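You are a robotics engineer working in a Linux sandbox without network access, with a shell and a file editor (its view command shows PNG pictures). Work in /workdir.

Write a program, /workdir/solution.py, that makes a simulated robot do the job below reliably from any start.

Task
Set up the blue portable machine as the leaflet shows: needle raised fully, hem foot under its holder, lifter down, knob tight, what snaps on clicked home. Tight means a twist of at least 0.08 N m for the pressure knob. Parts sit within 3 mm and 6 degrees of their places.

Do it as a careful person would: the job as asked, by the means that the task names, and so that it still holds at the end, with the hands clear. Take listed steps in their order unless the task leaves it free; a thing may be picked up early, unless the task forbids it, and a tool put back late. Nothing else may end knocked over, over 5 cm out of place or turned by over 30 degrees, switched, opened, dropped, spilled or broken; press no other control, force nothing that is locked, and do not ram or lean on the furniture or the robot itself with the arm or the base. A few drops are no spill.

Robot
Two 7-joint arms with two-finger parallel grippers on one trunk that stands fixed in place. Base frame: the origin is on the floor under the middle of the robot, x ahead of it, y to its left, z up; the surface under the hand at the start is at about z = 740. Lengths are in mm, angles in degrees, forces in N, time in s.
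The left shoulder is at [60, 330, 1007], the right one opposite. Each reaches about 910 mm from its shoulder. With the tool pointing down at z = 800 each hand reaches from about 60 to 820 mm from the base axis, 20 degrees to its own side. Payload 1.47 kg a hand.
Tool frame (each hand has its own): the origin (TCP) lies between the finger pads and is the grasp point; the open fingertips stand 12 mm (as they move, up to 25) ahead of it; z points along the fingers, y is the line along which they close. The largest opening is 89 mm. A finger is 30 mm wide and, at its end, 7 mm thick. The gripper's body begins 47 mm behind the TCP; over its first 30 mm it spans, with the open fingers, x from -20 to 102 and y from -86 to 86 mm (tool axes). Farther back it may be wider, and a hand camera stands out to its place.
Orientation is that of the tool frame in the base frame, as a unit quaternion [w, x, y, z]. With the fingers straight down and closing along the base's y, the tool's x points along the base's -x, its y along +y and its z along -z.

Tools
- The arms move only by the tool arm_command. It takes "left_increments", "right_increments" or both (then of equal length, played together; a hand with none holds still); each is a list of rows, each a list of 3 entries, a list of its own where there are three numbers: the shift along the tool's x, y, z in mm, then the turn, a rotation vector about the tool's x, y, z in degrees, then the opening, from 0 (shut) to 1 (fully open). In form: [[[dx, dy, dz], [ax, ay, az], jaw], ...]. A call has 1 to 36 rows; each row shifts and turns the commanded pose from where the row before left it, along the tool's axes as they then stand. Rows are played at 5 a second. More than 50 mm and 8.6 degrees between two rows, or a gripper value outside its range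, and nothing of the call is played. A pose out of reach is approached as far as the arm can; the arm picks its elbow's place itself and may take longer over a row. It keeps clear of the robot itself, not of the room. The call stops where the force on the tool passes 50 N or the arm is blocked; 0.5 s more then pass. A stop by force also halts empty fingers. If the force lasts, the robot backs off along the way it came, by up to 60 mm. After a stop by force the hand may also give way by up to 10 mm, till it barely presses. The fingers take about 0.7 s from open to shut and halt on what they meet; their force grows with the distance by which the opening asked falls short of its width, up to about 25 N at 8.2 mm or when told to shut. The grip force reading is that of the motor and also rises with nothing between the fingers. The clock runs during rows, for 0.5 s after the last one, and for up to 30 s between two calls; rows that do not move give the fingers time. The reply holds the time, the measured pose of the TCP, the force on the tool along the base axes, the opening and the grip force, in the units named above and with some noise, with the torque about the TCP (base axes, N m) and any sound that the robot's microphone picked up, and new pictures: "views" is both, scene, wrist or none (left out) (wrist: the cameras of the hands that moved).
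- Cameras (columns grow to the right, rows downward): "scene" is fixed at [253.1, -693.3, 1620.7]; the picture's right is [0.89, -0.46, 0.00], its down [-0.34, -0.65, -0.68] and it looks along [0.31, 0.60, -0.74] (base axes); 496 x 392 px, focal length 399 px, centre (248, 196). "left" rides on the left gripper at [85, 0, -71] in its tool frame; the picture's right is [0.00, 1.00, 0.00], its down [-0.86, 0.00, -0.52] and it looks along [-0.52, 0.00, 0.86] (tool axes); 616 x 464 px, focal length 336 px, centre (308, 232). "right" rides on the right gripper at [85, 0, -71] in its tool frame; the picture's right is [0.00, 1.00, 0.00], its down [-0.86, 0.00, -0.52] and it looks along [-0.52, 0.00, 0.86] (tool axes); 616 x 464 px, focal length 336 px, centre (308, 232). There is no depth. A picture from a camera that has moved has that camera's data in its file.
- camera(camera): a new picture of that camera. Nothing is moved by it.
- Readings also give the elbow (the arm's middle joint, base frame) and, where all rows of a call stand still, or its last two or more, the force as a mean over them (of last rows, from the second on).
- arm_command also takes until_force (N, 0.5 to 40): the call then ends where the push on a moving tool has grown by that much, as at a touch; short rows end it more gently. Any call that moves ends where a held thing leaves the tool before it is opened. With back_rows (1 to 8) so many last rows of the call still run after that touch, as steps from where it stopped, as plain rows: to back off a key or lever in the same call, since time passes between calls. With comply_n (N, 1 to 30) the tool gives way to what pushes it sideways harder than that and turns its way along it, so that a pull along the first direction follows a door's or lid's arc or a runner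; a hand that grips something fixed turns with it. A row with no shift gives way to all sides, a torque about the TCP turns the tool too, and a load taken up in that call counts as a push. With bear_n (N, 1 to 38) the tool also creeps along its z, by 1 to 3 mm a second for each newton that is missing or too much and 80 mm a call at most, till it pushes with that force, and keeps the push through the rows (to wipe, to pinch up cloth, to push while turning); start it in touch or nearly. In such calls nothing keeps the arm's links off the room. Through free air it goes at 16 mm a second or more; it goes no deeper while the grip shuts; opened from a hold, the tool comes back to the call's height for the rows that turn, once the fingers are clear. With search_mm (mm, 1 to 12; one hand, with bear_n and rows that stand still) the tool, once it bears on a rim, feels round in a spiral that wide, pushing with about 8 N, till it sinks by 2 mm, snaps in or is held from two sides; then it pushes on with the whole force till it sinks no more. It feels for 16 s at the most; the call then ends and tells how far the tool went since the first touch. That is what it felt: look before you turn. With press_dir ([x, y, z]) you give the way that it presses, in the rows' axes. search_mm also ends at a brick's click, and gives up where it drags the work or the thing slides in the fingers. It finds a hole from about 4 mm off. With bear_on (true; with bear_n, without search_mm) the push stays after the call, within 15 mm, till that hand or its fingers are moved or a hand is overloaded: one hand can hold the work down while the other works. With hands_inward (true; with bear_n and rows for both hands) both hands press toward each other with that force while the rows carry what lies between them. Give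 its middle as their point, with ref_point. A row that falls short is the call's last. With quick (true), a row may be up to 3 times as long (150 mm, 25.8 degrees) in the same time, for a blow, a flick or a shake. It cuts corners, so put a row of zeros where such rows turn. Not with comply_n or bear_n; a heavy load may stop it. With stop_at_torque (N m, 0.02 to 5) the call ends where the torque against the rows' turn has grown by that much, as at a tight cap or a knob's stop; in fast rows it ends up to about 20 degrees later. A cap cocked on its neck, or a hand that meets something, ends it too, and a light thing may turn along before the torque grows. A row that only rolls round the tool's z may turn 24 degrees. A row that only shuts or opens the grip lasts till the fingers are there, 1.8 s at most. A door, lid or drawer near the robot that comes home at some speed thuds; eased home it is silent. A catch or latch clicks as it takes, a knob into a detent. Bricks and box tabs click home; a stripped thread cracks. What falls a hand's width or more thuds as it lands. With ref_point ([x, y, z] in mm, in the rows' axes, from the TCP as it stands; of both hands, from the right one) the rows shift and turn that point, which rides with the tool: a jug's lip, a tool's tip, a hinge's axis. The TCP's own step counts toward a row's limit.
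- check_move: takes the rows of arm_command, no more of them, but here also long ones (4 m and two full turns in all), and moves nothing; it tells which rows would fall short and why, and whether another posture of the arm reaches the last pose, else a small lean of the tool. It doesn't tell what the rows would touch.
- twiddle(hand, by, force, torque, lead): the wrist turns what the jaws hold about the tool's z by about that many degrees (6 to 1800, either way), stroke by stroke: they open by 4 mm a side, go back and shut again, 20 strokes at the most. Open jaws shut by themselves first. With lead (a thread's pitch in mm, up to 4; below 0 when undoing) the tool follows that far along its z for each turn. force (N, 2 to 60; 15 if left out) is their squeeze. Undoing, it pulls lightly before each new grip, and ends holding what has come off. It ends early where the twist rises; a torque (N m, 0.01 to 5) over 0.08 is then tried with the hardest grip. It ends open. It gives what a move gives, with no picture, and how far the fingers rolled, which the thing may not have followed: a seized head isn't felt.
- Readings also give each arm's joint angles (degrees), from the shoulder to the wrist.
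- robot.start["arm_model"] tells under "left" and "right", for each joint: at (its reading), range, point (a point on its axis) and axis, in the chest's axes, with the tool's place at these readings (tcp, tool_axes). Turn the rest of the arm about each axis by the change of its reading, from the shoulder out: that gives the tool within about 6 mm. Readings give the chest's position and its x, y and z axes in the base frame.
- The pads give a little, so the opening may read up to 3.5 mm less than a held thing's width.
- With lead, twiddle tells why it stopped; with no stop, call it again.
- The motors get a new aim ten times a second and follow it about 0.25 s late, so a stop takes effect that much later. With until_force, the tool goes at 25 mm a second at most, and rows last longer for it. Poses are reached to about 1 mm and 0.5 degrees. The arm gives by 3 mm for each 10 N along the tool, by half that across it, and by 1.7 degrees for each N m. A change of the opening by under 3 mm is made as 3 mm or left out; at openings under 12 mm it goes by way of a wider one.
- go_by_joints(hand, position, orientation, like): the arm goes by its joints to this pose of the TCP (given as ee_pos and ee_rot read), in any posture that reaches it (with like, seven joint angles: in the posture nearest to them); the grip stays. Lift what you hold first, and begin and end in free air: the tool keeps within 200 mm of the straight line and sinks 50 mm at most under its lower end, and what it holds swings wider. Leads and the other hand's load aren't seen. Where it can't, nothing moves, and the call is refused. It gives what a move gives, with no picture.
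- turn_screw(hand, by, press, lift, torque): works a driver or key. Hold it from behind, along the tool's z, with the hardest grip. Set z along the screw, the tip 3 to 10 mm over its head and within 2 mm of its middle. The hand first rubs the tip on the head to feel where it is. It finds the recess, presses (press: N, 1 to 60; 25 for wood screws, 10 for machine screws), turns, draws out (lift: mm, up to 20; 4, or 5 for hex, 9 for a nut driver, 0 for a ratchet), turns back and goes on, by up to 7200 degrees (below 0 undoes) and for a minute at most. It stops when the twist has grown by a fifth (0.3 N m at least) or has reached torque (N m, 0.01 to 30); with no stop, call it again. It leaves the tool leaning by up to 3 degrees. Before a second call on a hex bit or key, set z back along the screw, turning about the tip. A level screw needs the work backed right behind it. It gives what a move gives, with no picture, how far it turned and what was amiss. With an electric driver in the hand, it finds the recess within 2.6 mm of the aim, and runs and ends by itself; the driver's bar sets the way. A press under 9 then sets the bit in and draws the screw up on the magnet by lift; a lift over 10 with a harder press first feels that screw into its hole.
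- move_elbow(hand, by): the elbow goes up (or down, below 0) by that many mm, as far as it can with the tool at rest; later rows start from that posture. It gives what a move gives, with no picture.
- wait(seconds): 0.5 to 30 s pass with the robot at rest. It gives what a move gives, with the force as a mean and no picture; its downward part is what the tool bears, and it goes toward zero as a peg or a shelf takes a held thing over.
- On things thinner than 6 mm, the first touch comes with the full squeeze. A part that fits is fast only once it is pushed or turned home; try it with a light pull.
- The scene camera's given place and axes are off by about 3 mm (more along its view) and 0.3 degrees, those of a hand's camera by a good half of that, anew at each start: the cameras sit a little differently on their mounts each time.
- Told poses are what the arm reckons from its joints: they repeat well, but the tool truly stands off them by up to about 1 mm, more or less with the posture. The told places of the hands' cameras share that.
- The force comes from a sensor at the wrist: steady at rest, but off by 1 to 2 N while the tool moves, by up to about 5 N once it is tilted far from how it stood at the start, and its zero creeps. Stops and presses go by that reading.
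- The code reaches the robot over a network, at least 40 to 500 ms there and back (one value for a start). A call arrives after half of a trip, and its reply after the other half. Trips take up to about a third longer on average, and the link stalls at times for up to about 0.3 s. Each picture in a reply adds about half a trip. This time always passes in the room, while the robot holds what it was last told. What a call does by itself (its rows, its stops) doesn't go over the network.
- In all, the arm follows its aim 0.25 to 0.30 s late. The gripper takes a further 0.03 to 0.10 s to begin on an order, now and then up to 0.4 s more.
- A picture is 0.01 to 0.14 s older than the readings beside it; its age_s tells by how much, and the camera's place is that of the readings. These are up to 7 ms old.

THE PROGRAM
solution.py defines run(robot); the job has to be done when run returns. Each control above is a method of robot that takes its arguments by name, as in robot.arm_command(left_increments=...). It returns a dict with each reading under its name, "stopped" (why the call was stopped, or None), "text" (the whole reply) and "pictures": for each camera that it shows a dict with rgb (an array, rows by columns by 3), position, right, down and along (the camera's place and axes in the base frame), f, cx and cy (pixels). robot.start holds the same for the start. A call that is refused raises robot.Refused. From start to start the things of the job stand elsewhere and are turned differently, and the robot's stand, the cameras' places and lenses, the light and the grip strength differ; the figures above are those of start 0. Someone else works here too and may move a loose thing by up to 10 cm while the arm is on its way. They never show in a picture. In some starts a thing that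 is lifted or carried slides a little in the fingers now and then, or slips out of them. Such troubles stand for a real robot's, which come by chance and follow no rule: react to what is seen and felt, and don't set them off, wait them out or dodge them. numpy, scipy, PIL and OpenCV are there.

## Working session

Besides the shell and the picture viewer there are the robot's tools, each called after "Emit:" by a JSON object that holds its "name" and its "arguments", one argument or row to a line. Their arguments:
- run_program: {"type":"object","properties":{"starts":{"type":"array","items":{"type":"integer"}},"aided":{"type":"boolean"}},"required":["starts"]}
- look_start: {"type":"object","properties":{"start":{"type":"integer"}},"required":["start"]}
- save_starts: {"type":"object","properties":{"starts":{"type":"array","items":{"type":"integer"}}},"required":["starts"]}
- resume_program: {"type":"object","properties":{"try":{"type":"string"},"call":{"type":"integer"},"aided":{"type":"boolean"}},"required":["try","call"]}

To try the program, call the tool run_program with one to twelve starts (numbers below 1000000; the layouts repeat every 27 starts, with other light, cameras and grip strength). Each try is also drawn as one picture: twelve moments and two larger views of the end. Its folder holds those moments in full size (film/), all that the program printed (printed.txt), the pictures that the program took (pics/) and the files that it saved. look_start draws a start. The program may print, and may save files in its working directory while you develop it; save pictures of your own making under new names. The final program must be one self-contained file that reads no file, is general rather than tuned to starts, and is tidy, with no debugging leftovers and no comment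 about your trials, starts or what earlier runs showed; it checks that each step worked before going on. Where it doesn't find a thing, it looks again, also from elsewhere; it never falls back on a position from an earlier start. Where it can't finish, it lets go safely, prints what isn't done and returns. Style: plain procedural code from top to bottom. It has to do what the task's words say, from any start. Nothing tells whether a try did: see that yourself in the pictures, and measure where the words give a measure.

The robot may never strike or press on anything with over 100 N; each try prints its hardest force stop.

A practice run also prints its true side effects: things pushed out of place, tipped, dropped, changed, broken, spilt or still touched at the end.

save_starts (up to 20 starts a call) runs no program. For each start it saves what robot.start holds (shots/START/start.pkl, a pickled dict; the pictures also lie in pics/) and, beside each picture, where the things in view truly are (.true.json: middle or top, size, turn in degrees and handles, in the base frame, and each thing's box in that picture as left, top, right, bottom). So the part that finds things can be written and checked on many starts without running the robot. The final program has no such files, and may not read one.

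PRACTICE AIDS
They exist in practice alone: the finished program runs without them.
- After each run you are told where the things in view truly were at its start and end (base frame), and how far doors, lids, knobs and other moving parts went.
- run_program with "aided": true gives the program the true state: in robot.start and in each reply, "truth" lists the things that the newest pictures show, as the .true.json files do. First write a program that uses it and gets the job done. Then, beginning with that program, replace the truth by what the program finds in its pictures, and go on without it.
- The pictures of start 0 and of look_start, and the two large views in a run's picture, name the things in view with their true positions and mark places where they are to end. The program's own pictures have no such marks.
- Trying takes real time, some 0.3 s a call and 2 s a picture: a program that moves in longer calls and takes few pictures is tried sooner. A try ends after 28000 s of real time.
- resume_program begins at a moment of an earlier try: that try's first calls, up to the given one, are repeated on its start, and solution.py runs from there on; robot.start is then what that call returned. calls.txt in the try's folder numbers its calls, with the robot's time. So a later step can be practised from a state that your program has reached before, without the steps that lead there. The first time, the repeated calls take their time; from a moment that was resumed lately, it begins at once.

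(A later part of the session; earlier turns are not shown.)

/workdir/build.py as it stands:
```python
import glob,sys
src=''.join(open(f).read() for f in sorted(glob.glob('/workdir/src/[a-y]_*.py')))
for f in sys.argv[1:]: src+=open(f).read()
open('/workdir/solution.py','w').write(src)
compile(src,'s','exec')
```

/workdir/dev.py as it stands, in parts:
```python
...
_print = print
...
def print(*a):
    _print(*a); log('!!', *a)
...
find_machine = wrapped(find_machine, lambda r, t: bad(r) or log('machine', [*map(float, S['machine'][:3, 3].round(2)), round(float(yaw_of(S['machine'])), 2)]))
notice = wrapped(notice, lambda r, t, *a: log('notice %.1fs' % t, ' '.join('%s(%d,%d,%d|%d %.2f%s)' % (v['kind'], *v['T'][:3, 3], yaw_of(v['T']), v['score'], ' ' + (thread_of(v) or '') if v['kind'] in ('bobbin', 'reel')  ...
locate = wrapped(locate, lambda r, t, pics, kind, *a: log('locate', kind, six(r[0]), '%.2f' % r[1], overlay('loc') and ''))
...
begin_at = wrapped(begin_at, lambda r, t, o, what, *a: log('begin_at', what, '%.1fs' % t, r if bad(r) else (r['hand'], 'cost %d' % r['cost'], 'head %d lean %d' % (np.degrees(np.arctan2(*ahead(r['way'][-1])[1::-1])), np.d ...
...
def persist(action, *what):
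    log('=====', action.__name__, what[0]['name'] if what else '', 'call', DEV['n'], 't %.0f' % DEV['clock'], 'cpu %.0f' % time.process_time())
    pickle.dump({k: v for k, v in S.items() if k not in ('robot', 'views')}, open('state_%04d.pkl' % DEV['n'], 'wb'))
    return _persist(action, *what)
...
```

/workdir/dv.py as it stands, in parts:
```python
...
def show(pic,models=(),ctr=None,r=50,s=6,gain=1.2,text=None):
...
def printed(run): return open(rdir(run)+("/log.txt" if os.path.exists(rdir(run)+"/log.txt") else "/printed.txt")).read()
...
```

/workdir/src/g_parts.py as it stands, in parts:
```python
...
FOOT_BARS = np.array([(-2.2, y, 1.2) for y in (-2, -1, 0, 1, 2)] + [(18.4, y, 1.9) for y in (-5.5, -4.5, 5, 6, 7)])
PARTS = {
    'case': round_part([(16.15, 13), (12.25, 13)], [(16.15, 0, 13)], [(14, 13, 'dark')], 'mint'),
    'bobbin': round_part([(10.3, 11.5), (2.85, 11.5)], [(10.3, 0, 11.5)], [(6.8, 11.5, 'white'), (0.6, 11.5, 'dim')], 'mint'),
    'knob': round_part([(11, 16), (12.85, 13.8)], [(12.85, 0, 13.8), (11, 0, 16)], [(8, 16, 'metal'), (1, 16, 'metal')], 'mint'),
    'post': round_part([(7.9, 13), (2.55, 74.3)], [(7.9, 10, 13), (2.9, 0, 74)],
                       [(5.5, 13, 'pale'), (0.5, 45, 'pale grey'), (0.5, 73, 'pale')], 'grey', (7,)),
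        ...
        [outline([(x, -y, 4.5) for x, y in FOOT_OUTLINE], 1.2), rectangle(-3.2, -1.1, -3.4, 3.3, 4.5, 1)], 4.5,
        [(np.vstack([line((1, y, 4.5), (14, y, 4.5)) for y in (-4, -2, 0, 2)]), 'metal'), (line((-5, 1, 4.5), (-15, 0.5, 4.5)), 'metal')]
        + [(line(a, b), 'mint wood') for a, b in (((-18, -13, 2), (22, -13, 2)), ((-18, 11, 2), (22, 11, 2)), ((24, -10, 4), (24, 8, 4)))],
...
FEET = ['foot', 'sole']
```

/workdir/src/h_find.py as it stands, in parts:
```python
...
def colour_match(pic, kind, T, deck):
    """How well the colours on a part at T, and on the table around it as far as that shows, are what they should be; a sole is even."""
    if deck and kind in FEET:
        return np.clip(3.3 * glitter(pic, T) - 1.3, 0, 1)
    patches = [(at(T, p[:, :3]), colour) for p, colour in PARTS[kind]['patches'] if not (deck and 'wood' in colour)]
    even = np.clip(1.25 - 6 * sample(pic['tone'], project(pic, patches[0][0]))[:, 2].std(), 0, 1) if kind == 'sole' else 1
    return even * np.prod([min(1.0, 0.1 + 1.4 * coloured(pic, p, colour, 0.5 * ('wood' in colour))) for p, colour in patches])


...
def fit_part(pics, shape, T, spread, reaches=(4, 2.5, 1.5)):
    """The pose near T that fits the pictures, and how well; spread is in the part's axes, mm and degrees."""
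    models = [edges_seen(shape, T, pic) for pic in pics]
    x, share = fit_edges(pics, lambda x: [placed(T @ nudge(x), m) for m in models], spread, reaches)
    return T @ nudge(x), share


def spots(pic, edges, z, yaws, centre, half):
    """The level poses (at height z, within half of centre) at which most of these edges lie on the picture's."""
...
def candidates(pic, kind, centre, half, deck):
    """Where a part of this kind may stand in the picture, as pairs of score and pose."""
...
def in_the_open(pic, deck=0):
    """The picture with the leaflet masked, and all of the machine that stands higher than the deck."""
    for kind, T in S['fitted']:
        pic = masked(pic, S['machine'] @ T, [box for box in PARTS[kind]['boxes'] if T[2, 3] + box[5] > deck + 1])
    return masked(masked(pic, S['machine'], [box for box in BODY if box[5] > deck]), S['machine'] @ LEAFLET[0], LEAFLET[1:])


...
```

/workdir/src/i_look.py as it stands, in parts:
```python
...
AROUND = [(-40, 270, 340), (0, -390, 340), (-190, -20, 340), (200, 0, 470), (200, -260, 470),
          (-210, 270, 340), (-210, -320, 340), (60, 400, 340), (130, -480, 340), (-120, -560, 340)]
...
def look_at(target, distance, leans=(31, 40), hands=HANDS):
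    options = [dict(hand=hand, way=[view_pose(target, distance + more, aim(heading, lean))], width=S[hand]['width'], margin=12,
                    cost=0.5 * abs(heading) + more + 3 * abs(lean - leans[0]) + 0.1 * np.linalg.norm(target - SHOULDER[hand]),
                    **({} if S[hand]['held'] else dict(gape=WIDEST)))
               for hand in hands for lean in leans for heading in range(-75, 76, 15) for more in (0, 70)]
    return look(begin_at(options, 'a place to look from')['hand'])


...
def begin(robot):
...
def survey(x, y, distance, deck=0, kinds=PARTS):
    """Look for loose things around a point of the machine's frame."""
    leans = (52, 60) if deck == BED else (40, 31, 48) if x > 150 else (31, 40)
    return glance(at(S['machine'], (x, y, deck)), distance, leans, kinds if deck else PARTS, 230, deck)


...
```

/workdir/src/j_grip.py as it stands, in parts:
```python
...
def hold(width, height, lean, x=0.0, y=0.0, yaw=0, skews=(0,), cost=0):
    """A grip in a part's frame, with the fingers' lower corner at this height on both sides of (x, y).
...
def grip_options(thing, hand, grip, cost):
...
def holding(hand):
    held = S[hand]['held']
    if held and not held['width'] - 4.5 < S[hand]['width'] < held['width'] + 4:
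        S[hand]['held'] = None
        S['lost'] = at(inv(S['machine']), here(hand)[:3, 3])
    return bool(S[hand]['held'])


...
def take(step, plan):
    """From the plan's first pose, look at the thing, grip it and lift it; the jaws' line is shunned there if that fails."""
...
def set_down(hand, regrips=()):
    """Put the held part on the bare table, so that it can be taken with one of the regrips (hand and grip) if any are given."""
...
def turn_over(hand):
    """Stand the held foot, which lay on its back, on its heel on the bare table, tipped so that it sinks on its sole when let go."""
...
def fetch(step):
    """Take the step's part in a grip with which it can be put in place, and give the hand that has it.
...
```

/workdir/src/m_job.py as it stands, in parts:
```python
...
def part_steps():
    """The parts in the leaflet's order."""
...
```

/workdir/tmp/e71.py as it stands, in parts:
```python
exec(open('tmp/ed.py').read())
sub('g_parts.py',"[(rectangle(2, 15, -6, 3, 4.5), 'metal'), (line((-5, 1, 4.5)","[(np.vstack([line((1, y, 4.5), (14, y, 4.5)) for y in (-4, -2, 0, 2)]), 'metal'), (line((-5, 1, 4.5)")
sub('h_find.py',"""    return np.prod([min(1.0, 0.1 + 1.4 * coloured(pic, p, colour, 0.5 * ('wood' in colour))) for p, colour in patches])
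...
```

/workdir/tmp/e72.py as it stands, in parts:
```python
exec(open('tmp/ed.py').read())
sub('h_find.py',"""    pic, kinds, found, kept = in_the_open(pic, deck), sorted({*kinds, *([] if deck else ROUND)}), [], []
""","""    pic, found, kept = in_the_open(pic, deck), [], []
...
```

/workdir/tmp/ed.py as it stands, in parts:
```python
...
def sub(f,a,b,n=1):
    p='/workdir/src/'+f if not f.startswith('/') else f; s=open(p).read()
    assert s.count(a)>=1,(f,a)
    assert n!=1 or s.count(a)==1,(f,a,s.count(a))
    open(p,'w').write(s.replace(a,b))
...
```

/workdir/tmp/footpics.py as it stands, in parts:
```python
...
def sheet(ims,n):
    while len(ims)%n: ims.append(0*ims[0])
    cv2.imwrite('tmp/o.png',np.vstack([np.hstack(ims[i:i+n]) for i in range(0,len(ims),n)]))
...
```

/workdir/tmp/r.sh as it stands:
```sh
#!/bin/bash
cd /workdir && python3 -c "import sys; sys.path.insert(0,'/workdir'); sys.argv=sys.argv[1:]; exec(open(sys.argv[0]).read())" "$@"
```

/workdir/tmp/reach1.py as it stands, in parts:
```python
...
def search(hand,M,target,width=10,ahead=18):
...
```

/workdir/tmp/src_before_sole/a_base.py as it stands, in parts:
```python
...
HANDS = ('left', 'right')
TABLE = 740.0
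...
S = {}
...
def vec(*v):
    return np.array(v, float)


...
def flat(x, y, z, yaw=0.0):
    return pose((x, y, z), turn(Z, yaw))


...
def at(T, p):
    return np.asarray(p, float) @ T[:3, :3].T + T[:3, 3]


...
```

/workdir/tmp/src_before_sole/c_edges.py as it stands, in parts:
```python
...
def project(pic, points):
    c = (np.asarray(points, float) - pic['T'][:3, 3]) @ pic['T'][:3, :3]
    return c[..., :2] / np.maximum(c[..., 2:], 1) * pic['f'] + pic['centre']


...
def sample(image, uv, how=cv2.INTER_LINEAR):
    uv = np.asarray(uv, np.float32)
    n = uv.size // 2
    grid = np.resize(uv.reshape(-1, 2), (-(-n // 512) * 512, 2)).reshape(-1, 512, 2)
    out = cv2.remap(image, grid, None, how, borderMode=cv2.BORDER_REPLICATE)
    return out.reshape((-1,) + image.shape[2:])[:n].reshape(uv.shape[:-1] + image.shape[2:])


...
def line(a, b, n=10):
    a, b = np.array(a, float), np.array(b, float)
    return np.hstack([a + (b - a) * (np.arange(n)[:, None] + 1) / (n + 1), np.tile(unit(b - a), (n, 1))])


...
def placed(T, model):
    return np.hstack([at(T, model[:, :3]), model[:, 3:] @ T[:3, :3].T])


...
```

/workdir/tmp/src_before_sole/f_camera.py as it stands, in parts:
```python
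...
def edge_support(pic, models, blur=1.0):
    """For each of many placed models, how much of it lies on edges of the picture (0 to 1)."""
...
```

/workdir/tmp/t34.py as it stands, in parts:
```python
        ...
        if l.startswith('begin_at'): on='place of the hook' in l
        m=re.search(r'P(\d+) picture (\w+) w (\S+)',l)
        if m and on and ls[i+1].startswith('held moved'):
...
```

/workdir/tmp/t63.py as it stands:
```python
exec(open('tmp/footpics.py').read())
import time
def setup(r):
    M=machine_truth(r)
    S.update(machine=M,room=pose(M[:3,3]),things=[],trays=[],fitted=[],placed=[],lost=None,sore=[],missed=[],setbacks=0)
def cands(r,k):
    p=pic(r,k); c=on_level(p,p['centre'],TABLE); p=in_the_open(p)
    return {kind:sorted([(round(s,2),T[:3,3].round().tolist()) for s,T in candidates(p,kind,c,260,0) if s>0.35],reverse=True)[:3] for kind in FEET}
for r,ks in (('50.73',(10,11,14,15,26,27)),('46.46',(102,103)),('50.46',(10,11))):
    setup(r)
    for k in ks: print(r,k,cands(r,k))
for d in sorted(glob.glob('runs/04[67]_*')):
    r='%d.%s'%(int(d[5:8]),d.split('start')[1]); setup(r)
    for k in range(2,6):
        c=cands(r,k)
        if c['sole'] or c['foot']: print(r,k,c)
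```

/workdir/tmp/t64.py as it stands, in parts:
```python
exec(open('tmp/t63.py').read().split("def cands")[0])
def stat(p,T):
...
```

View /workdir/tmp/o.png

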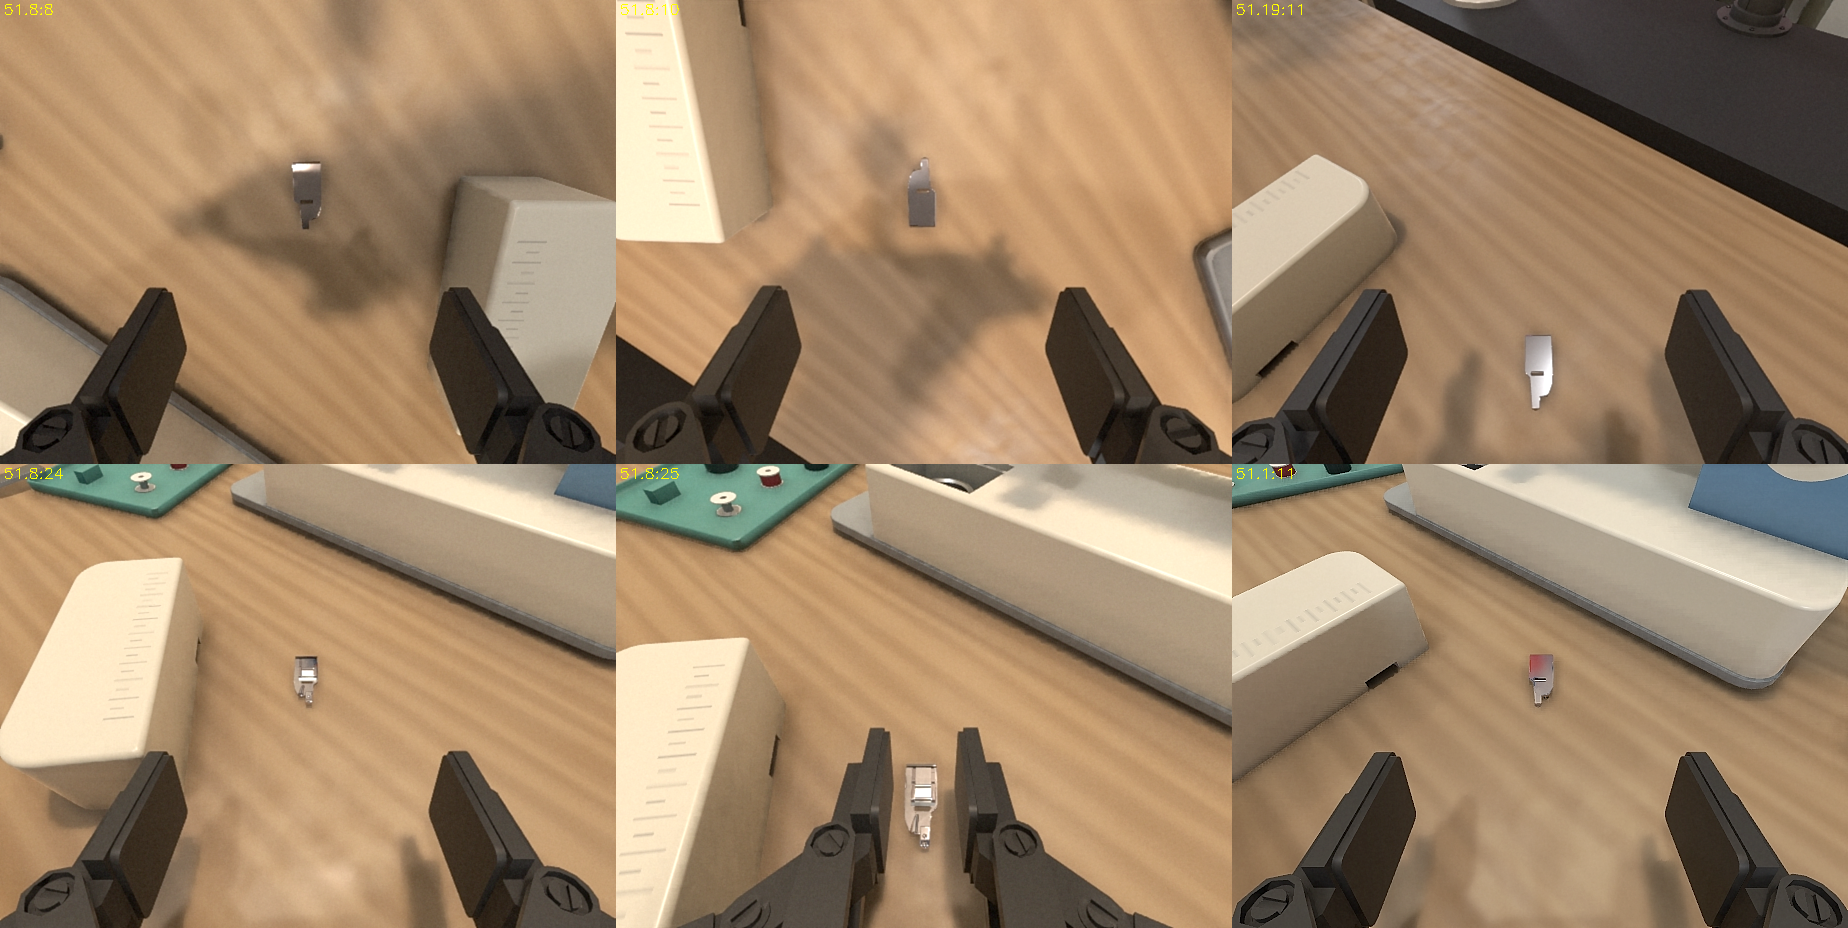

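```bash
cd /workdir; cat > tmp/t66.py <<'E'
exec(open('tmp/t63.py').read().split("def cands")[0])
def raw_cands(p,c):
    shape=PARTS['sole']; out=[]
    pl=spots(p,shape['edges'],TABLE+8.5,shape['yaws'],c,60)[:3]
    for P in pl:
        T,share=fit_part([p],shape,P@flat(0,0,-4.5),(3,3,5,.1,.1,5),(5,3,2,1.5))
        out.append((np.sqrt(share*edge_support(p,placed(T,shape['edges']))),T))
    return max(out,key=lambda o:o[0]) if out else (0,None)
def stat(p,T):
    pts=np.array([[(x,y,4.5) for x in np.arange(0.5,15,1.5)] for y in (-4,-2,0,2)])
    v=sample(p['tone'],project(p,at(T,pts)))[...,2]
    return 'std %.2f d1 %.3f d2 %.3f'%(v.std(),np.abs(np.diff(v)).mean(),np.abs(np.diff(v,2)).mean()), sample(p['tone'],project(p,at(T,pts))).reshape(-1,3).mean(0)
for r in ('51.73','51.46','51.8','51.1','51.19'):
    setup(r); L=printed(r).split('\n'); last=None
    for i,l in enumerate(L):
        m=re.search(r'P(\d+) picture',l)
        if m and L[i+1].startswith('notice'):
            f=re.search(r'(sole|foot)\((\d+),(-?\d+)',L[i+1])
            if f: last=f.group(1),vec(int(f.group(2)),int(f.group(3)),740)
            if not last: continue
            p=in_the_open(pic(r,int(m.group(1)))); s,T=raw_cands(p,last[1])
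            if s>0.5: print(r,m.group(1),last[0],'' if f else 'MISSED','%.2f'%s,*stat(p,T))
E
tmp/r.sh tmp/t66.py | sort -k3,3 -s
```

```text
51.73 4 foot  0.72 std 0.08 d1 0.056 d2 0.084 [ 0.12 -0.08 -0.2 ]
51.73 5 foot  0.67 std 0.32 d1 0.151 d2 0.177 [ 0.13 -0.12 -0.37]
51.73 8 foot  0.57 std 0.25 d1 0.094 d2 0.116 [ 0.1  -0.12  0.32]
51.73 10 foot  0.52 std 0.20 d1 0.094 d2 0.126 [ 0.1  -0.11  0.31]
51.73 13 foot  0.59 std 0.16 d1 0.095 d2 0.104 [ 0.06 -0.11  0.83]
51.73 14 foot  0.64 std 0.39 d1 0.169 d2 0.197 [ 0.11 -0.12  0.36]
51.73 17 foot  0.56 std 0.21 d1 0.131 d2 0.180 [ 0.1  -0.12  0.34]
51.73 19 foot  0.64 std 0.25 d1 0.161 d2 0.221 [ 0.06 -0.03  0.26]
51.73 20 foot  0.53 std 0.04 d1 0.019 d2 0.018 [ 0.07 -0.08 -0.03]
51.73 22 foot  0.66 std 0.14 d1 0.072 d2 0.074 [ 0.13 -0.12 -0.34]
51.73 23 foot  0.56 std 0.41 d1 0.141 d2 0.159 [ 0.1  -0.04  0.28]
51.73 32 foot  0.61 std 0.19 d1 0.098 d2 0.112 [ 0.1  -0.07  0.31]
51.73 36 foot  0.58 std 0.19 d1 0.107 d2 0.155 [ 0.16 -0.16  0.08]
51.73 39 foot  0.50 std 0.22 d1 0.071 d2 0.081 [ 0.1  -0.12  0.44]
51.46 4 foot  0.68 std 0.13 d1 0.081 d2 0.113 [ 0.14 -0.14 -0.22]
51.46 5 foot  0.60 std 0.18 d1 0.088 d2 0.114 [ 0.15 -0.17 -0.43]
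51.46 8 foot  0.56 std 0.21 d1 0.063 d2 0.062 [ 0.12 -0.14  0.29]
51.46 10 foot  0.56 std 0.18 d1 0.086 d2 0.104 [ 0.12 -0.14  0.26]
51.46 11 foot  0.52 std 0.21 d1 0.132 d2 0.210 [ 0.13 -0.17  0.26]
51.46 17 foot  0.57 std 0.20 d1 0.103 d2 0.119 [ 0.1  -0.1   0.39]
51.46 18 foot  0.57 std 0.39 d1 0.159 d2 0.212 [ 0.11 -0.08  0.18]
51.46 20 foot MISSED 0.51 std 0.30 d1 0.142 d2 0.204 [ 0.09 -0.1   0.37]
51.46 21 foot  0.62 std 0.08 d1 0.048 d2 0.050 [ 0.12 -0.13  0.6 ]
51.46 22 foot  0.67 std 0.27 d1 0.091 d2 0.097 [ 0.09 -0.13  0.55]
51.46 26 foot  0.51 std 0.37 d1 0.125 d2 0.156 [ 0.14 -0.2   0.12]
51.46 35 foot  0.58 std 0.21 d1 0.111 d2 0.114 [ 0.1  -0.1   0.31]
51.46 36 foot  0.53 std 0.38 d1 0.131 d2 0.143 [ 0.11 -0.08  0.21]
51.46 39 foot  0.56 std 0.21 d1 0.119 d2 0.174 [ 0.17 -0.19  0.11]
51.46 42 foot  0.58 std 0.20 d1 0.115 d2 0.136 [ 0.12 -0.14  0.25]
51.8 4 foot  0.66 std 0.14 d1 0.080 d2 0.112 [ 0.09 -0.08  0.35]
51.8 5 foot  0.63 std 0.25 d1 0.146 d2 0.187 [ 0.13 -0.16  0.09]
51.8 19 foot  0.56 std 0.40 d1 0.137 d2 0.130 [ 0.1  -0.1   0.17]
51.8 20 foot  0.58 std 0.63 d1 0.234 d2 0.272 [ 0.11 -0.09 -0.28]
51.8 24 foot  0.61 std 0.38 d1 0.148 d2 0.154 [ 0.1  -0.09  0.15]
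51.8 26 foot  0.55 std 0.20 d1 0.114 d2 0.182 [ 0.14 -0.12 -0.44]
51.8 30 foot  0.56 std 0.54 d1 0.185 d2 0.212 [ 0.05 -0.04  0.02]
51.8 39 foot  0.53 std 0.25 d1 0.097 d2 0.112 [ 0.14 -0.13 -0.01]
51.1 4 foot  0.62 std 0.13 d1 0.084 d2 0.141 [ 0.14 -0.15  0.01]
51.1 5 foot  0.68 std 0.36 d1 0.333 d2 0.518 [ 0.12 -0.14  0.28]
51.1 17 foot  0.54 std 0.47 d1 0.172 d2 0.166 [ 0.12 -0.12  0.17]
51.1 18 foot  0.55 std 0.30 d1 0.153 d2 0.240 [ 0.17 -0.16 -0.16]
51.1 22 foot  0.63 std 0.39 d1 0.230 d2 0.259 [ 0.11 -0.1   0.11]
51.19 4 foot  0.65 std 0.10 d1 0.061 d2 0.078 [ 0.14 -0.13 -0.18]
51.19 5 foot  0.60 std 0.27 d1 0.121 d2 0.158 [ 0.14 -0.15 -0.23]
51.19 8 foot  0.52 std 0.26 d1 0.184 d2 0.265 [ 0.12 -0.14  0.28]
51.19 11 foot  0.91 std 0.14 d1 0.037 d2 0.008 [ 0.04 -0.05  0.45]
51.19 16 foot  0.53 std 0.39 d1 0.184 d2 0.209 [ 0.1  -0.12  0.38]
51.73 26 sole  0.89 std 0.03 d1 0.017 d2 0.020 [ 0.1  -0.06  0.19]
51.73 27 sole  0.84 std 0.06 d1 0.019 d2 0.009 [ 0.17 -0.16  0.16]
51.73 30 sole  0.88 std 0.01 d1 0.009 d2 0.015 [ 0.12 -0.14  0.41]
51.46 14 sole  0.89 std 0.05 d1 0.012 d2 0.008 [ 0.16 -0.17  0.31]
51.46 15 sole  0.82 std 0.02 d1 0.014 d2 0.019 [ 0.14 -0.17  0.21]
51.46 29 sole  0.88 std 0.04 d1 0.013 d2 0.013 [ 0.11 -0.08  0.12]
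51.46 30 sole  0.97 std 0.12 d1 0.034 d2 0.009 [ 0.18 -0.19  0.43]
51.46 33 sole  0.90 std 0.02 d1 0.012 d2 0.014 [ 0.14 -0.18  0.33]
51.8 7 sole  0.94 std 0.09 d1 0.031 d2 0.005 [ 0.17 -0.15  0.28]
51.8 8 sole MISSED 0.77 std 0.23 d1 0.093 d2 0.091 [ 0.16 -0.14 -0.56]
51.8 9 sole  0.94 std 0.09 d1 0.031 d2 0.007 [ 0.17 -0.15  0.23]
51.8 10 sole MISSED 0.66 std 0.03 d1 0.015 d2 0.020 [ 0.15 -0.12 -0.77]
51.8 11 sole  0.95 std 0.10 d1 0.034 d2 0.005 [ 0.15 -0.13  0.49]
51.8 12 sole  0.80 std 0.03 d1 0.017 d2 0.020 [ 0.13 -0.09 -0.5 ]
51.8 16 sole  0.81 std 0.10 d1 0.031 d2 0.013 [ 0.04 -0.   -0.16]
51.8 33 sole  0.82 std 0.03 d1 0.008 d2 0.008 [ 0.16 -0.16  0.4 ]
51.8 34 sole  0.92 std 0.05 d1 0.013 d2 0.018 [ 0.15 -0.14  0.25]
51.8 37 sole  0.84 std 0.05 d1 0.023 d2 0.019 [-0.06  0.05 -0.53]
51.1 7 sole  0.95 std 0.04 d1 0.014 d2 0.007 [ 0.15 -0.14  0.36]
51.1 8 sole  0.85 std 0.18 d1 0.066 d2 0.049 [ 0.14 -0.1  -0.38]
51.1 13 sole  0.74 std 0.01 d1 0.008 d2 0.009 [ 0.16 -0.13 -0.02]
51.1 14 sole  0.76 std 0.08 d1 0.023 d2 0.009 [ 0.32 -0.08  0.19]
51.1 25 sole  0.96 std 0.05 d1 0.006 d2 0.008 [ 0.14 -0.13  0.54]
51.19 10 sole  0.94 std 0.06 d1 0.016 d2 0.006 [ 0.11 -0.1   0.38]
51.19 12 sole  0.97 std 0.11 d1 0.027 d2 0.014 [ 0.13 -0.12  0.18]
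51.19 13 sole  0.94 std 0.13 d1 0.037 d2 0.006 [ 0.05 -0.05  0.49]
51.19 20 sole  0.96 std 0.07 d1 0.004 d2 0.004 [ 0.14 -0.13  0.6 ]
```

```bash
cd /workdir; cat > tmp/e73.py <<'E'
exec(open('tmp/ed.py').read())
sub('g_parts.py',"""[(np.vstack([line((1, y, 4.5), (14, y, 4.5)) for y in (-4, -2, 0, 2)]), 'metal'), (line((-5, 1, 4.5), (-15, 0.5, 4.5)), 'metal')]""",
"""[(SOLE.reshape(-1, 3), 'metal dark red'), (line((-5, 1, 4.5), (-15, 0.5, 4.5)), 'metal dark red')]""")
sub('g_parts.py',"PARTS = {","SOLE = np.array([[(x, y, 4.5) for x in np.arange(0.5, 15, 1.5)] for y in (-4, -2, 0, 2)])\nPARTS = {")
sub('h_find.py',"""    even = np.clip(1.25 - 6 * sample(pic['tone'], project(pic, patches[0][0]))[:, 2].std(), 0, 1) if kind == 'sole' else 1
    return even * np.prod(""","""    rough = np.abs(np.diff(sample(pic['tone'], project(pic, at(T, SOLE)))[..., 2], 2)).mean() if kind == 'sole' else 0
    return np.clip(1.15 - 5 * rough, 0, 1) * np.prod(""")
sub('h_find.py',"what they should be; a sole is even.","what they should be; a sole is smooth.")
E
python3 tmp/e73.py; cat > tmp/t67.py <<'E'
exec(open('tmp/t63.py').read().split("def cands")[0])
for r in ('51.73','51.46','51.8','51.1','51.19'):
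    setup(r); L=printed(r).split('\n'); last=None
    for i,l in enumerate(L):
        m=re.search(r'P(\d+) picture',l)
        if m and L[i+1].startswith('notice'):
            f=re.search(r'(sole|foot)\((\d+),(-?\d+)',L[i+1])
            if f: last=f.group(1),vec(int(f.group(2)),int(f.group(3)),740)
            if not last: continue
            p=in_the_open(pic(r,int(m.group(1))))
            c={k:[(round(float(s),2),int(np.linalg.norm(T[:2,3]-last[1][:2]))) for s,T in sorted(candidates(p,k,last[1],200,0),key=lambda c:-c[0]) if s>0.42] for k in FEET}
            best={k:max([s for s,d in c[k] if d<15],default=0) for k in FEET}
            stray={k:[s for s,d in c[k] if d>=15] for k in FEET}
            if best[last[0]]<max(0.6,min(best.values())+0.12,max(best.values())) or stray['sole']: print(r,m.group(1),last[0],best,stray)
E
tmp/r.sh tmp/t67.py
```

```text
51.73 8 foot {'foot': 0.6, 'sole': 0} {'foot': [], 'sole': [0.52]}
51.73 10 foot {'foot': 0.64, 'sole': 0} {'foot': [], 'sole': [0.5]}
51.73 20 foot {'foot': 0.57, 'sole': 0} {'foot': [], 'sole': []}
51.73 23 foot {'foot': 0.51, 'sole': 0} {'foot': [], 'sole': []}
51.73 30 sole {'foot': 0.47, 'sole': 0.88} {'foot': [], 'sole': [0.6]}
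51.73 33 foot {'foot': 0.5, 'sole': 0} {'foot': [], 'sole': []}
51.73 39 foot {'foot': 0.66, 'sole': 0} {'foot': [], 'sole': [0.44]}
51.46 8 foot {'foot': 0.58, 'sole': 0.47} {'foot': [], 'sole': [0.47]}
51.46 10 foot {'foot': 0.6, 'sole': 0} {'foot': [0.44], 'sole': [0.53]}
51.46 11 foot {'foot': 0.59, 'sole': 0} {'foot': [0.49], 'sole': [0.54]}
51.46 18 foot {'foot': 0.53, 'sole': 0} {'foot': [], 'sole': []}
51.46 20 foot {'foot': 0, 'sole': 0} {'foot': [], 'sole': []}
51.46 26 foot {'foot': 0.52, 'sole': 0} {'foot': [], 'sole': []}
51.46 33 sole {'foot': 0.52, 'sole': 0.9} {'foot': [0.46, 0.44], 'sole': [0.49]}
51.46 36 foot {'foot': 0.51, 'sole': 0} {'foot': [], 'sole': []}
51.46 39 foot {'foot': 0.59, 'sole': 0} {'foot': [], 'sole': []}
51.8 8 sole {'foot': 0, 'sole': 0.54} {'foot': [], 'sole': []}
51.8 20 foot {'foot': 0.54, 'sole': 0} {'foot': [], 'sole': []}
51.8 26 foot {'foot': 0.55, 'sole': 0} {'foot': [], 'sole': []}
51.8 30 foot {'foot': 0.57, 'sole': 0} {'foot': [], 'sole': []}
51.8 40 foot {'foot': 0.55, 'sole': 0} {'foot': [], 'sole': []}
51.1 11 sole {'foot': 0, 'sole': 0} {'foot': [], 'sole': [0.44]}
51.1 12 sole {'foot': 0, 'sole': 0} {'foot': [], 'sole': []}
51.1 22 foot {'foot': 0.55, 'sole': 0} {'foot': [], 'sole': []}
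51.19 11 foot {'foot': 0.53, 'sole': 0.91} {'foot': [], 'sole': []}
51.19 16 foot {'foot': 0.59, 'sole': 0} {'foot': [], 'sole': []}
51.19 17 foot {'foot': 0.55, 'sole': 0} {'foot': [], 'sole': []}
```

```bash
cd /workdir; cat > tmp/t68.py <<'E'
exec(open('tmp/t63.py').read().split("def cands")[0])
ims=[]
for r,k,c in (('51.73',30,(341,85)),('51.46',11,(361,87)),('51.73',8,(370,82)),('51.1',11,(491,-73))):
    setup(r); p=in_the_open(pic(r,k))
    cs=[(s,T) for s,T in candidates(p,'sole',vec(*c,740),200,0) if s>0.42 and np.linalg.norm(T[:2,3]-c)>15]
    print([(s,T[:3,3]) for s,T in cs])
    ims.append(show(p,[placed(cs[0][1],PARTS['sole']['edges'])],r=50,s=4))
sheet(ims,4)
E
tmp/r.sh tmp/t68.py
```

```text
[(np.float64(0.600692860454056), array([467.71, 302.7 , 744.48]))]
[(np.float64(0.5383555220356282), array([469.99, 303.72, 744.39]))]
[(np.float64(0.5236069484482953), array([471.09, 301.43, 744.32]))]
[]Traceback (most recent call last):
  File "<string>", line 1, in <module>
    import sys; sys.path.insert(0,'/workdir'); sys.argv=sys.argv[1:]; exec(open(sys.argv[0]).read())
                                                                      ~~~~^^^^^^^^^^^^^^^^^^^^^^^^^^
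  File "<string>", line 7, in <module>
IndexError: list index out of range
```

View /workdir/tmp/o.png

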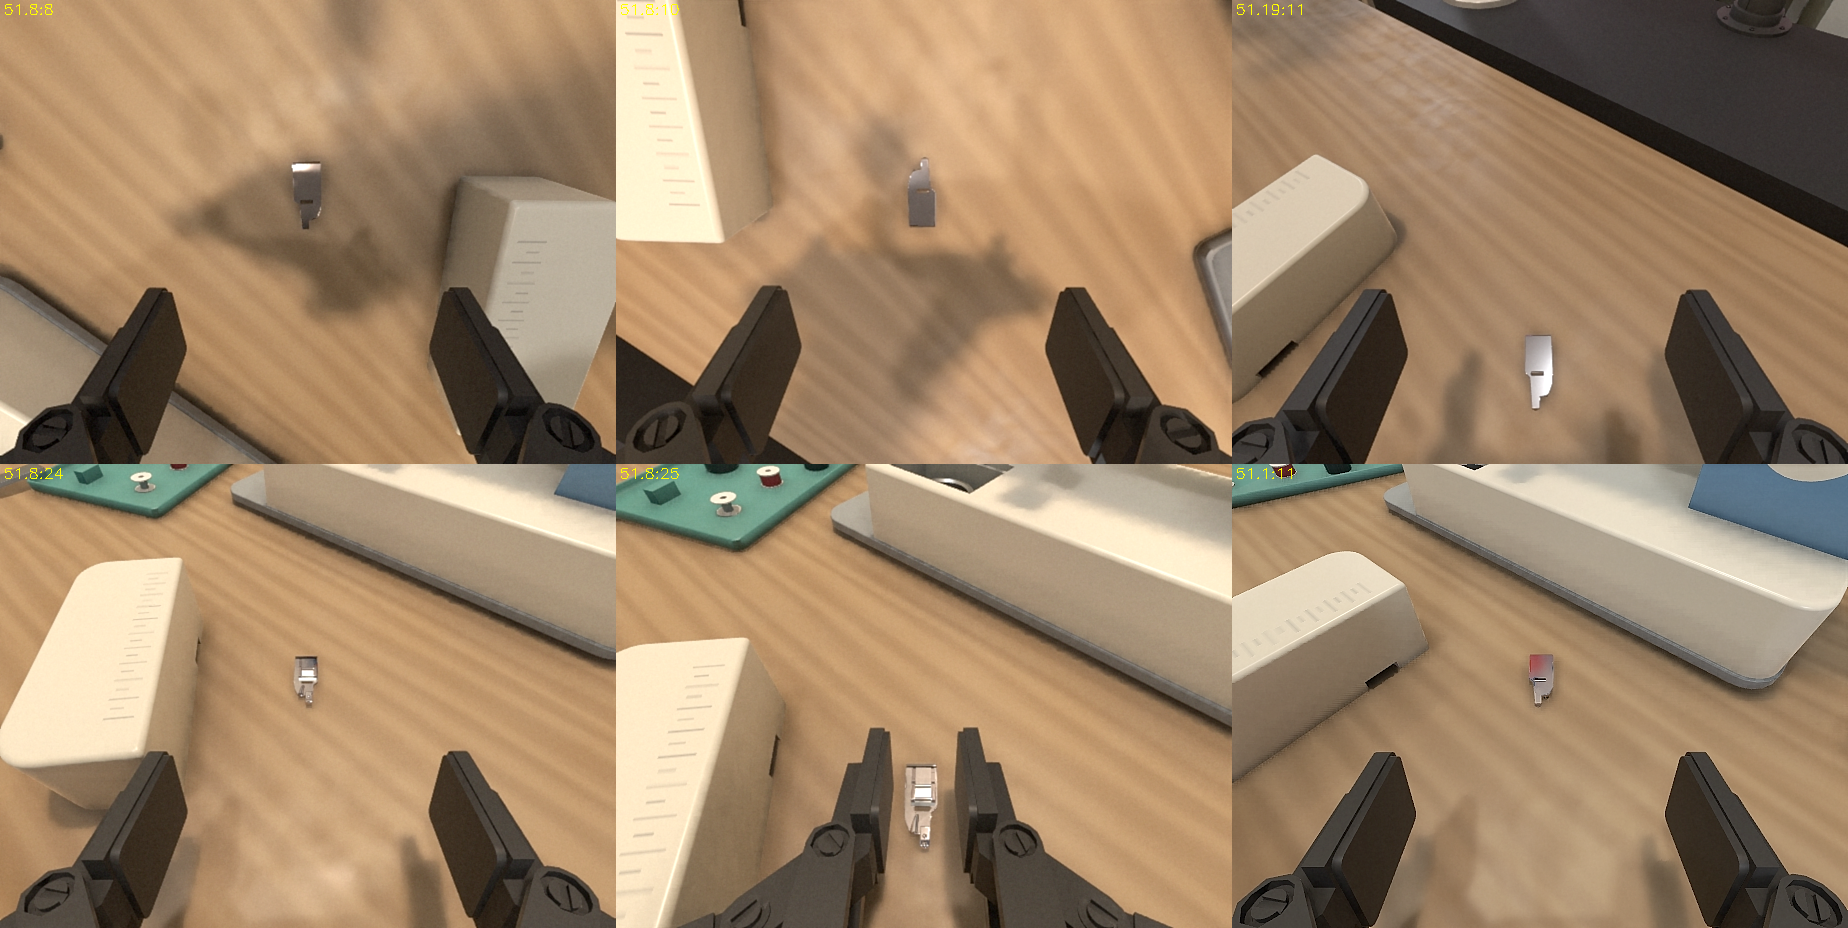

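```bash
cd /workdir; cat > x16.py <<'E'
def run(robot):
    cover = part_steps()[2]
    try:
        begin(robot)
        notice(find_machine(), PARTS, S['machine'][:3, 3], 450)
        S['views'] = [survey(*AROUND[k]) for k in (2, 0)]
        g = hold(48.6, -1.5, 67, 0, 5, 90)
        def flip(step):
            hand = fetch(step)
            set_down(hand, [(h, g) for h in HANDS])
            take(step, begin_at([o for t in S['things'][-1:] for h in HANDS for o in grip_options(t, h, g, 0)], 'plate'))
            turn_over([h for h in HANDS if holding(h)][0])
        persist(flip, cover)
        p = at(S['machine'], S['lost']); p[2] = TABLE
        for d, lean, h in ((300, 31, 'left'), (300, 31, 'right'), (200, 10, 'left'), (200, 60, 'left'), (200, 60, 'right')):
            pic = look_at(p, d, (lean,), (h,))
            for t in notice(pic, ['cover'], p, 130):
                if t['kind'] == 'cover': locate([pic], 'cover', t['T'], 0)
    except Exception:
        print(traceback.format_exc())
    _print('\n' * 2000)
E
python3 build.py dev.py x16.py
```

```text
(no output)
```

Emit:
{"name": "run_program", "arguments": {
  "starts": [8,1,19]
}}

```text
start 8: the program ran to its end; ended at 305 s after 174 calls; force stops 0; side effects: none; picture: runs/052_start8/film.png
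truly, at the start (base frame, mm): bobbin case middle [615.0, 352.0, 750.0], turned -73.0 degrees; wound bobbin middle [626.0, 282.0, 750.0], turned -73.0 degrees; bed extension middle [411.0, 33.0, 765.0], turned -44.0 degrees; rolled hem foot middle [543.0, 331.0, 758.0], turned -73.0 degrees; spool felt middle [569.0, -252.0, 754.0], turned -102.0 degrees; cotton reel middle [692.0, -277.0, 765.0], turned -102.0 degrees; spool felt middle [556.0, -315.0, 754.0], turned -102.0 degrees; cotton reel middle [679.0, -341.0, 765.0], turned -102.0 degrees; hook cover middle [483.0, 393.0, 752.0], turned 174.0 degrees; unwound bobbin middle [569.0, 264.0, 750.0], turned -73.0 degrees; pressure knob middle [681.0, 281.0, 752.0], turned -73.0 degrees; spool post middle [751.0, -289.0, 784.0], turned -102.0 degrees; spool cap middle [630.0, -264.0, 751.0], turned -102.0 degrees; spool post middle [741.0, -338.0, 784.0], turned -102.0 degrees; spool cap middle [617.0, -328.0, 751.0], turned -102.0 degrees; brass bush middle [555.0, -677.0, 749.0], turned -90.0 degrees
truly, at the end (base frame, mm): bobbin case middle [615.0, 352.0, 750.0], turned -73.0 degrees; wound bobbin middle [626.0, 282.0, 750.0], turned -73.0 degrees; bed extension middle [411.0, 33.0, 765.0], turned -44.0 degrees; rolled hem foot middle [543.0, 330.0, 758.0], turned -73.0 degrees; spool felt middle [569.0, -252.0, 754.0], turned -102.0 degrees; cotton reel middle [692.0, -277.0, 765.0], turned -102.0 degrees; spool felt middle [556.0, -315.0, 754.0], turned -102.0 degrees; cotton reel middle [679.0, -341.0, 765.0], turned -102.0 degrees; hook cover middle [453.0, 165.0, 743.0], turned -60.0 degrees; unwound bobbin middle [569.0, 264.0, 750.0], turned -73.0 degrees; pressure knob middle [681.0, 281.0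, 752.0], turned -73.0 degrees; spool post middle [751.0, -289.0, 784.0], turned -102.0 degrees; spool cap middle [630.0, -264.0, 751.0], turned -102.0 degrees; spool post middle [741.0, -338.0, 784.0], turned -102.0 degrees; spool cap middle [617.0, -328.0, 751.0], turned -102.0 degrees; hook parts tray middle [635.0, 321.0, 748.0], turned -73.0 degrees
truly, parts that move: balance wheel turns from 0 (shut) to 200 (open) degrees: -0 at the start, -0 to -0 on the way, -0 at the end; foot lifter turns from 0 (shut) to 50 (open) degrees: 0.1 at the start, 0.1 to 0.1 on the way, 0.1 at the end
Trying again: no arm reaches plate
Trying again: the hook cover does not stay where it was seen

start 1: the program ran to its end; ended at 166 s after 95 calls; force stops 0; side effects: none; picture: runs/052_start1/film.png
truly, at the start (base frame, mm): bobbin case middle [570.0, 382.0, 750.0], turned -111.0 degrees; wound bobbin middle [535.0, 320.0, 750.0], turned -111.0 degrees; bed extension middle [405.0, 31.0, 765.0], turned -92.0 degrees; rolled hem foot middle [500.0, 410.0, 758.0], turned -111.0 degrees; spool felt middle [578.0, -271.0, 754.0], turned -107.0 degrees; cotton reel middle [698.0, -307.0, 765.0], turned -107.0 degrees; spool felt middle [559.0, -333.0, 754.0], turned -107.0 degrees; cotton reel middle [679.0, -369.0, 765.0], turned -107.0 degrees; hook cover middle [623.0, 440.0, 753.0], turned -96.0 degrees; unwound bobbin middle [479.0, 342.0, 750.0], turned -111.0 degrees; pressure knob middle [577.0, 285.0, 752.0], turned -111.0 degrees; spool post middle [755.0, -324.0, 784.0], turned -107.0 degrees; spool cap middle [637.0, -289.0, 751.0], turned -107.0 degrees; spool post middle [741.0, -372.0, 784.0], turned -107.0 degrees; spool cap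 middle [619.0, -351.0, 751.0], turned -107.0 degrees; foot lifter middle [611.0, 23.0, 890.0], turned to 0.1 degrees (shut 0.0, open 50.0)
truly, at the end (base frame, mm): bobbin case middle [570.0, 382.0, 750.0], turned -111.0 degrees; bed extension middle [405.0, 31.0, 765.0], turned -92.0 degrees; spool felt middle [578.0, -271.0, 754.0], turned -107.0 degrees; cotton reel middle [698.0, -307.0, 765.0], turned -107.0 degrees; spool felt middle [559.0, -333.0, 754.0], turned -107.0 degrees; cotton reel middle [679.0, -369.0, 765.0], turned -107.0 degrees; hook cover middle [403.0, -114.0, 743.0], turned -59.0 degrees; pressure knob middle [577.0, 285.0, 752.0], turned -111.0 degrees; spool post middle [755.0, -324.0, 784.0], turned -107.0 degrees; spool cap middle [637.0, -289.0, 751.0], turned -107.0 degrees; spool post middle [741.0, -372.0, 784.0], turned -107.0 degrees; spool cap middle [619.0, -351.0, 751.0], turned -107.0 degrees; foot lifter middle [611.0, 23.0, 890.0], turned to 0.1 degrees (shut 0.0, open 50.0); portable machine middle [626.0, 4.0, 866.0], turned -90.0 degrees; balance wheel middle [648.0, -189.0, 926.0], turned to -0.0 degrees (shut 0.0, open 200.0); hook parts tray middle [566.0, 345.0, 748.0], turned -111.0 degrees
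truly, parts that move: foot lifter turns from 0 (shut) to 50 (open) degrees: 0.1 at the start, 0.1 to 0.1 on the way, 0.1 at the end; balance wheel turns from 0 (shut) to 200 (open) degrees: -0 at the start, -0 to -0 on the way, -0 at the end; needle rod slides from -1 (shut) to 21 (open) mm: -0 at the start, -0 to -0 on the way, -0 at the end; foot holder slides from 0 (shut) to 9 (open) mm: 0 at the start, 0 to 0 on the way, 0 at the end

start 19: the program ran to its end; ended at 158 s after 89 calls; force stops 0; side effects: none; picture: runs/052_start19/film.png
truly, at the start (base frame, mm): bobbin case middle [499.0, 366.0, 750.0], turned -108.0 degrees; wound bobbin middle [469.0, 302.0, 750.0], turned -108.0 degrees; bed extension middle [458.0, -63.0, 765.0], turned -80.0 degrees; rolled hem foot middle [428.0, 390.0, 758.0], turned -108.0 degrees; spool felt middle [561.0, -351.0, 754.0], turned -69.0 degrees; cotton reel middle [678.0, -307.0, 765.0], turned -69.0 degrees; spool felt middle [584.0, -412.0, 754.0], turned -69.0 degrees; cotton reel middle [701.0, -368.0, 765.0], turned -69.0 degrees; hook cover middle [611.0, 308.0, 757.0], turned 150.0 degrees; unwound bobbin middle [412.0, 321.0, 750.0], turned -108.0 degrees; pressure knob middle [513.0, 270.0, 752.0], turned -108.0 degrees; spool post middle [734.0, -286.0, 784.0], turned -69.0 degrees; spool cap middle [619.0, -330.0, 751.0], turned -69.0 degrees; spool post middle [751.0, -333.0, 784.0], turned -69.0 degrees; spool cap middle [642.0, -390.0, 751.0], turned -69.0 degrees; balance wheel middle [648.0, -190.0, 926.0], turned to -0.0 degrees (shut 0.0, open 200.0)
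truly, at the end (base frame, mm): wound bobbin middle [469.0, 302.0, 750.0], turned -108.0 degrees; bed extension middle [461.0, -67.0, 765.0], turned -82.0 degrees; spool felt middle [561.0, -351.0, 754.0], turned -69.0 degrees; cotton reel middle [678.0, -307.0, 765.0], turned -69.0 degrees; spool felt middle [584.0, -412.0, 754.0], turned -69.0 degrees; cotton reel middle [701.0, -368.0, 765.0], turned -69.0 degrees; hook cover middle [404.0, 46.0, 743.0], turned 80.0 degrees; unwound bobbin middle [411.0, 320.0, 750.0], turned -108.0 degrees; pressure knob middle [513.0, 270.0, 752.0], turned -108.0 degrees; spool post middle [734.0, -286.0, 784.0], turned -69.0 degrees; spool cap middle [619.0, -330.0, 751.0], turned -69.0 degrees; spool post middle [751.0, -333.0, 784.0], turned -69.0 degrees; spool cap middle [642.0, -390.0, 751.0], turned -69.0 degrees; foot lifter middle [611.0, 23.0, 890.0], turned to 0.1 degrees (shut 0.0, open 50.0); portable machine middle [626.0, 4.0, 866.0], turned -90.0 degrees; hook parts tray middle [498.0, 329.0, 748.0], turned -108.0 degrees
truly, parts that move: balance wheel turns from 0 (shut) to 200 (open) degrees: -0 at the start, -0 to -0 on the way, -0 at the end; foot lifter turns from 0 (shut) to 50 (open) degrees: 0.1 at the start, 0.1 to 0.1 on the way, 0.1 at the end; needle rod slides from -1 (shut) to 21 (open) mm: -0 at the start, -0 to -0 on the way, -0 at the end; foot holder slides from 0 (shut) to 9 (open) mm: 0 at the start, 0 to 0 on the way, 0 at the end
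```

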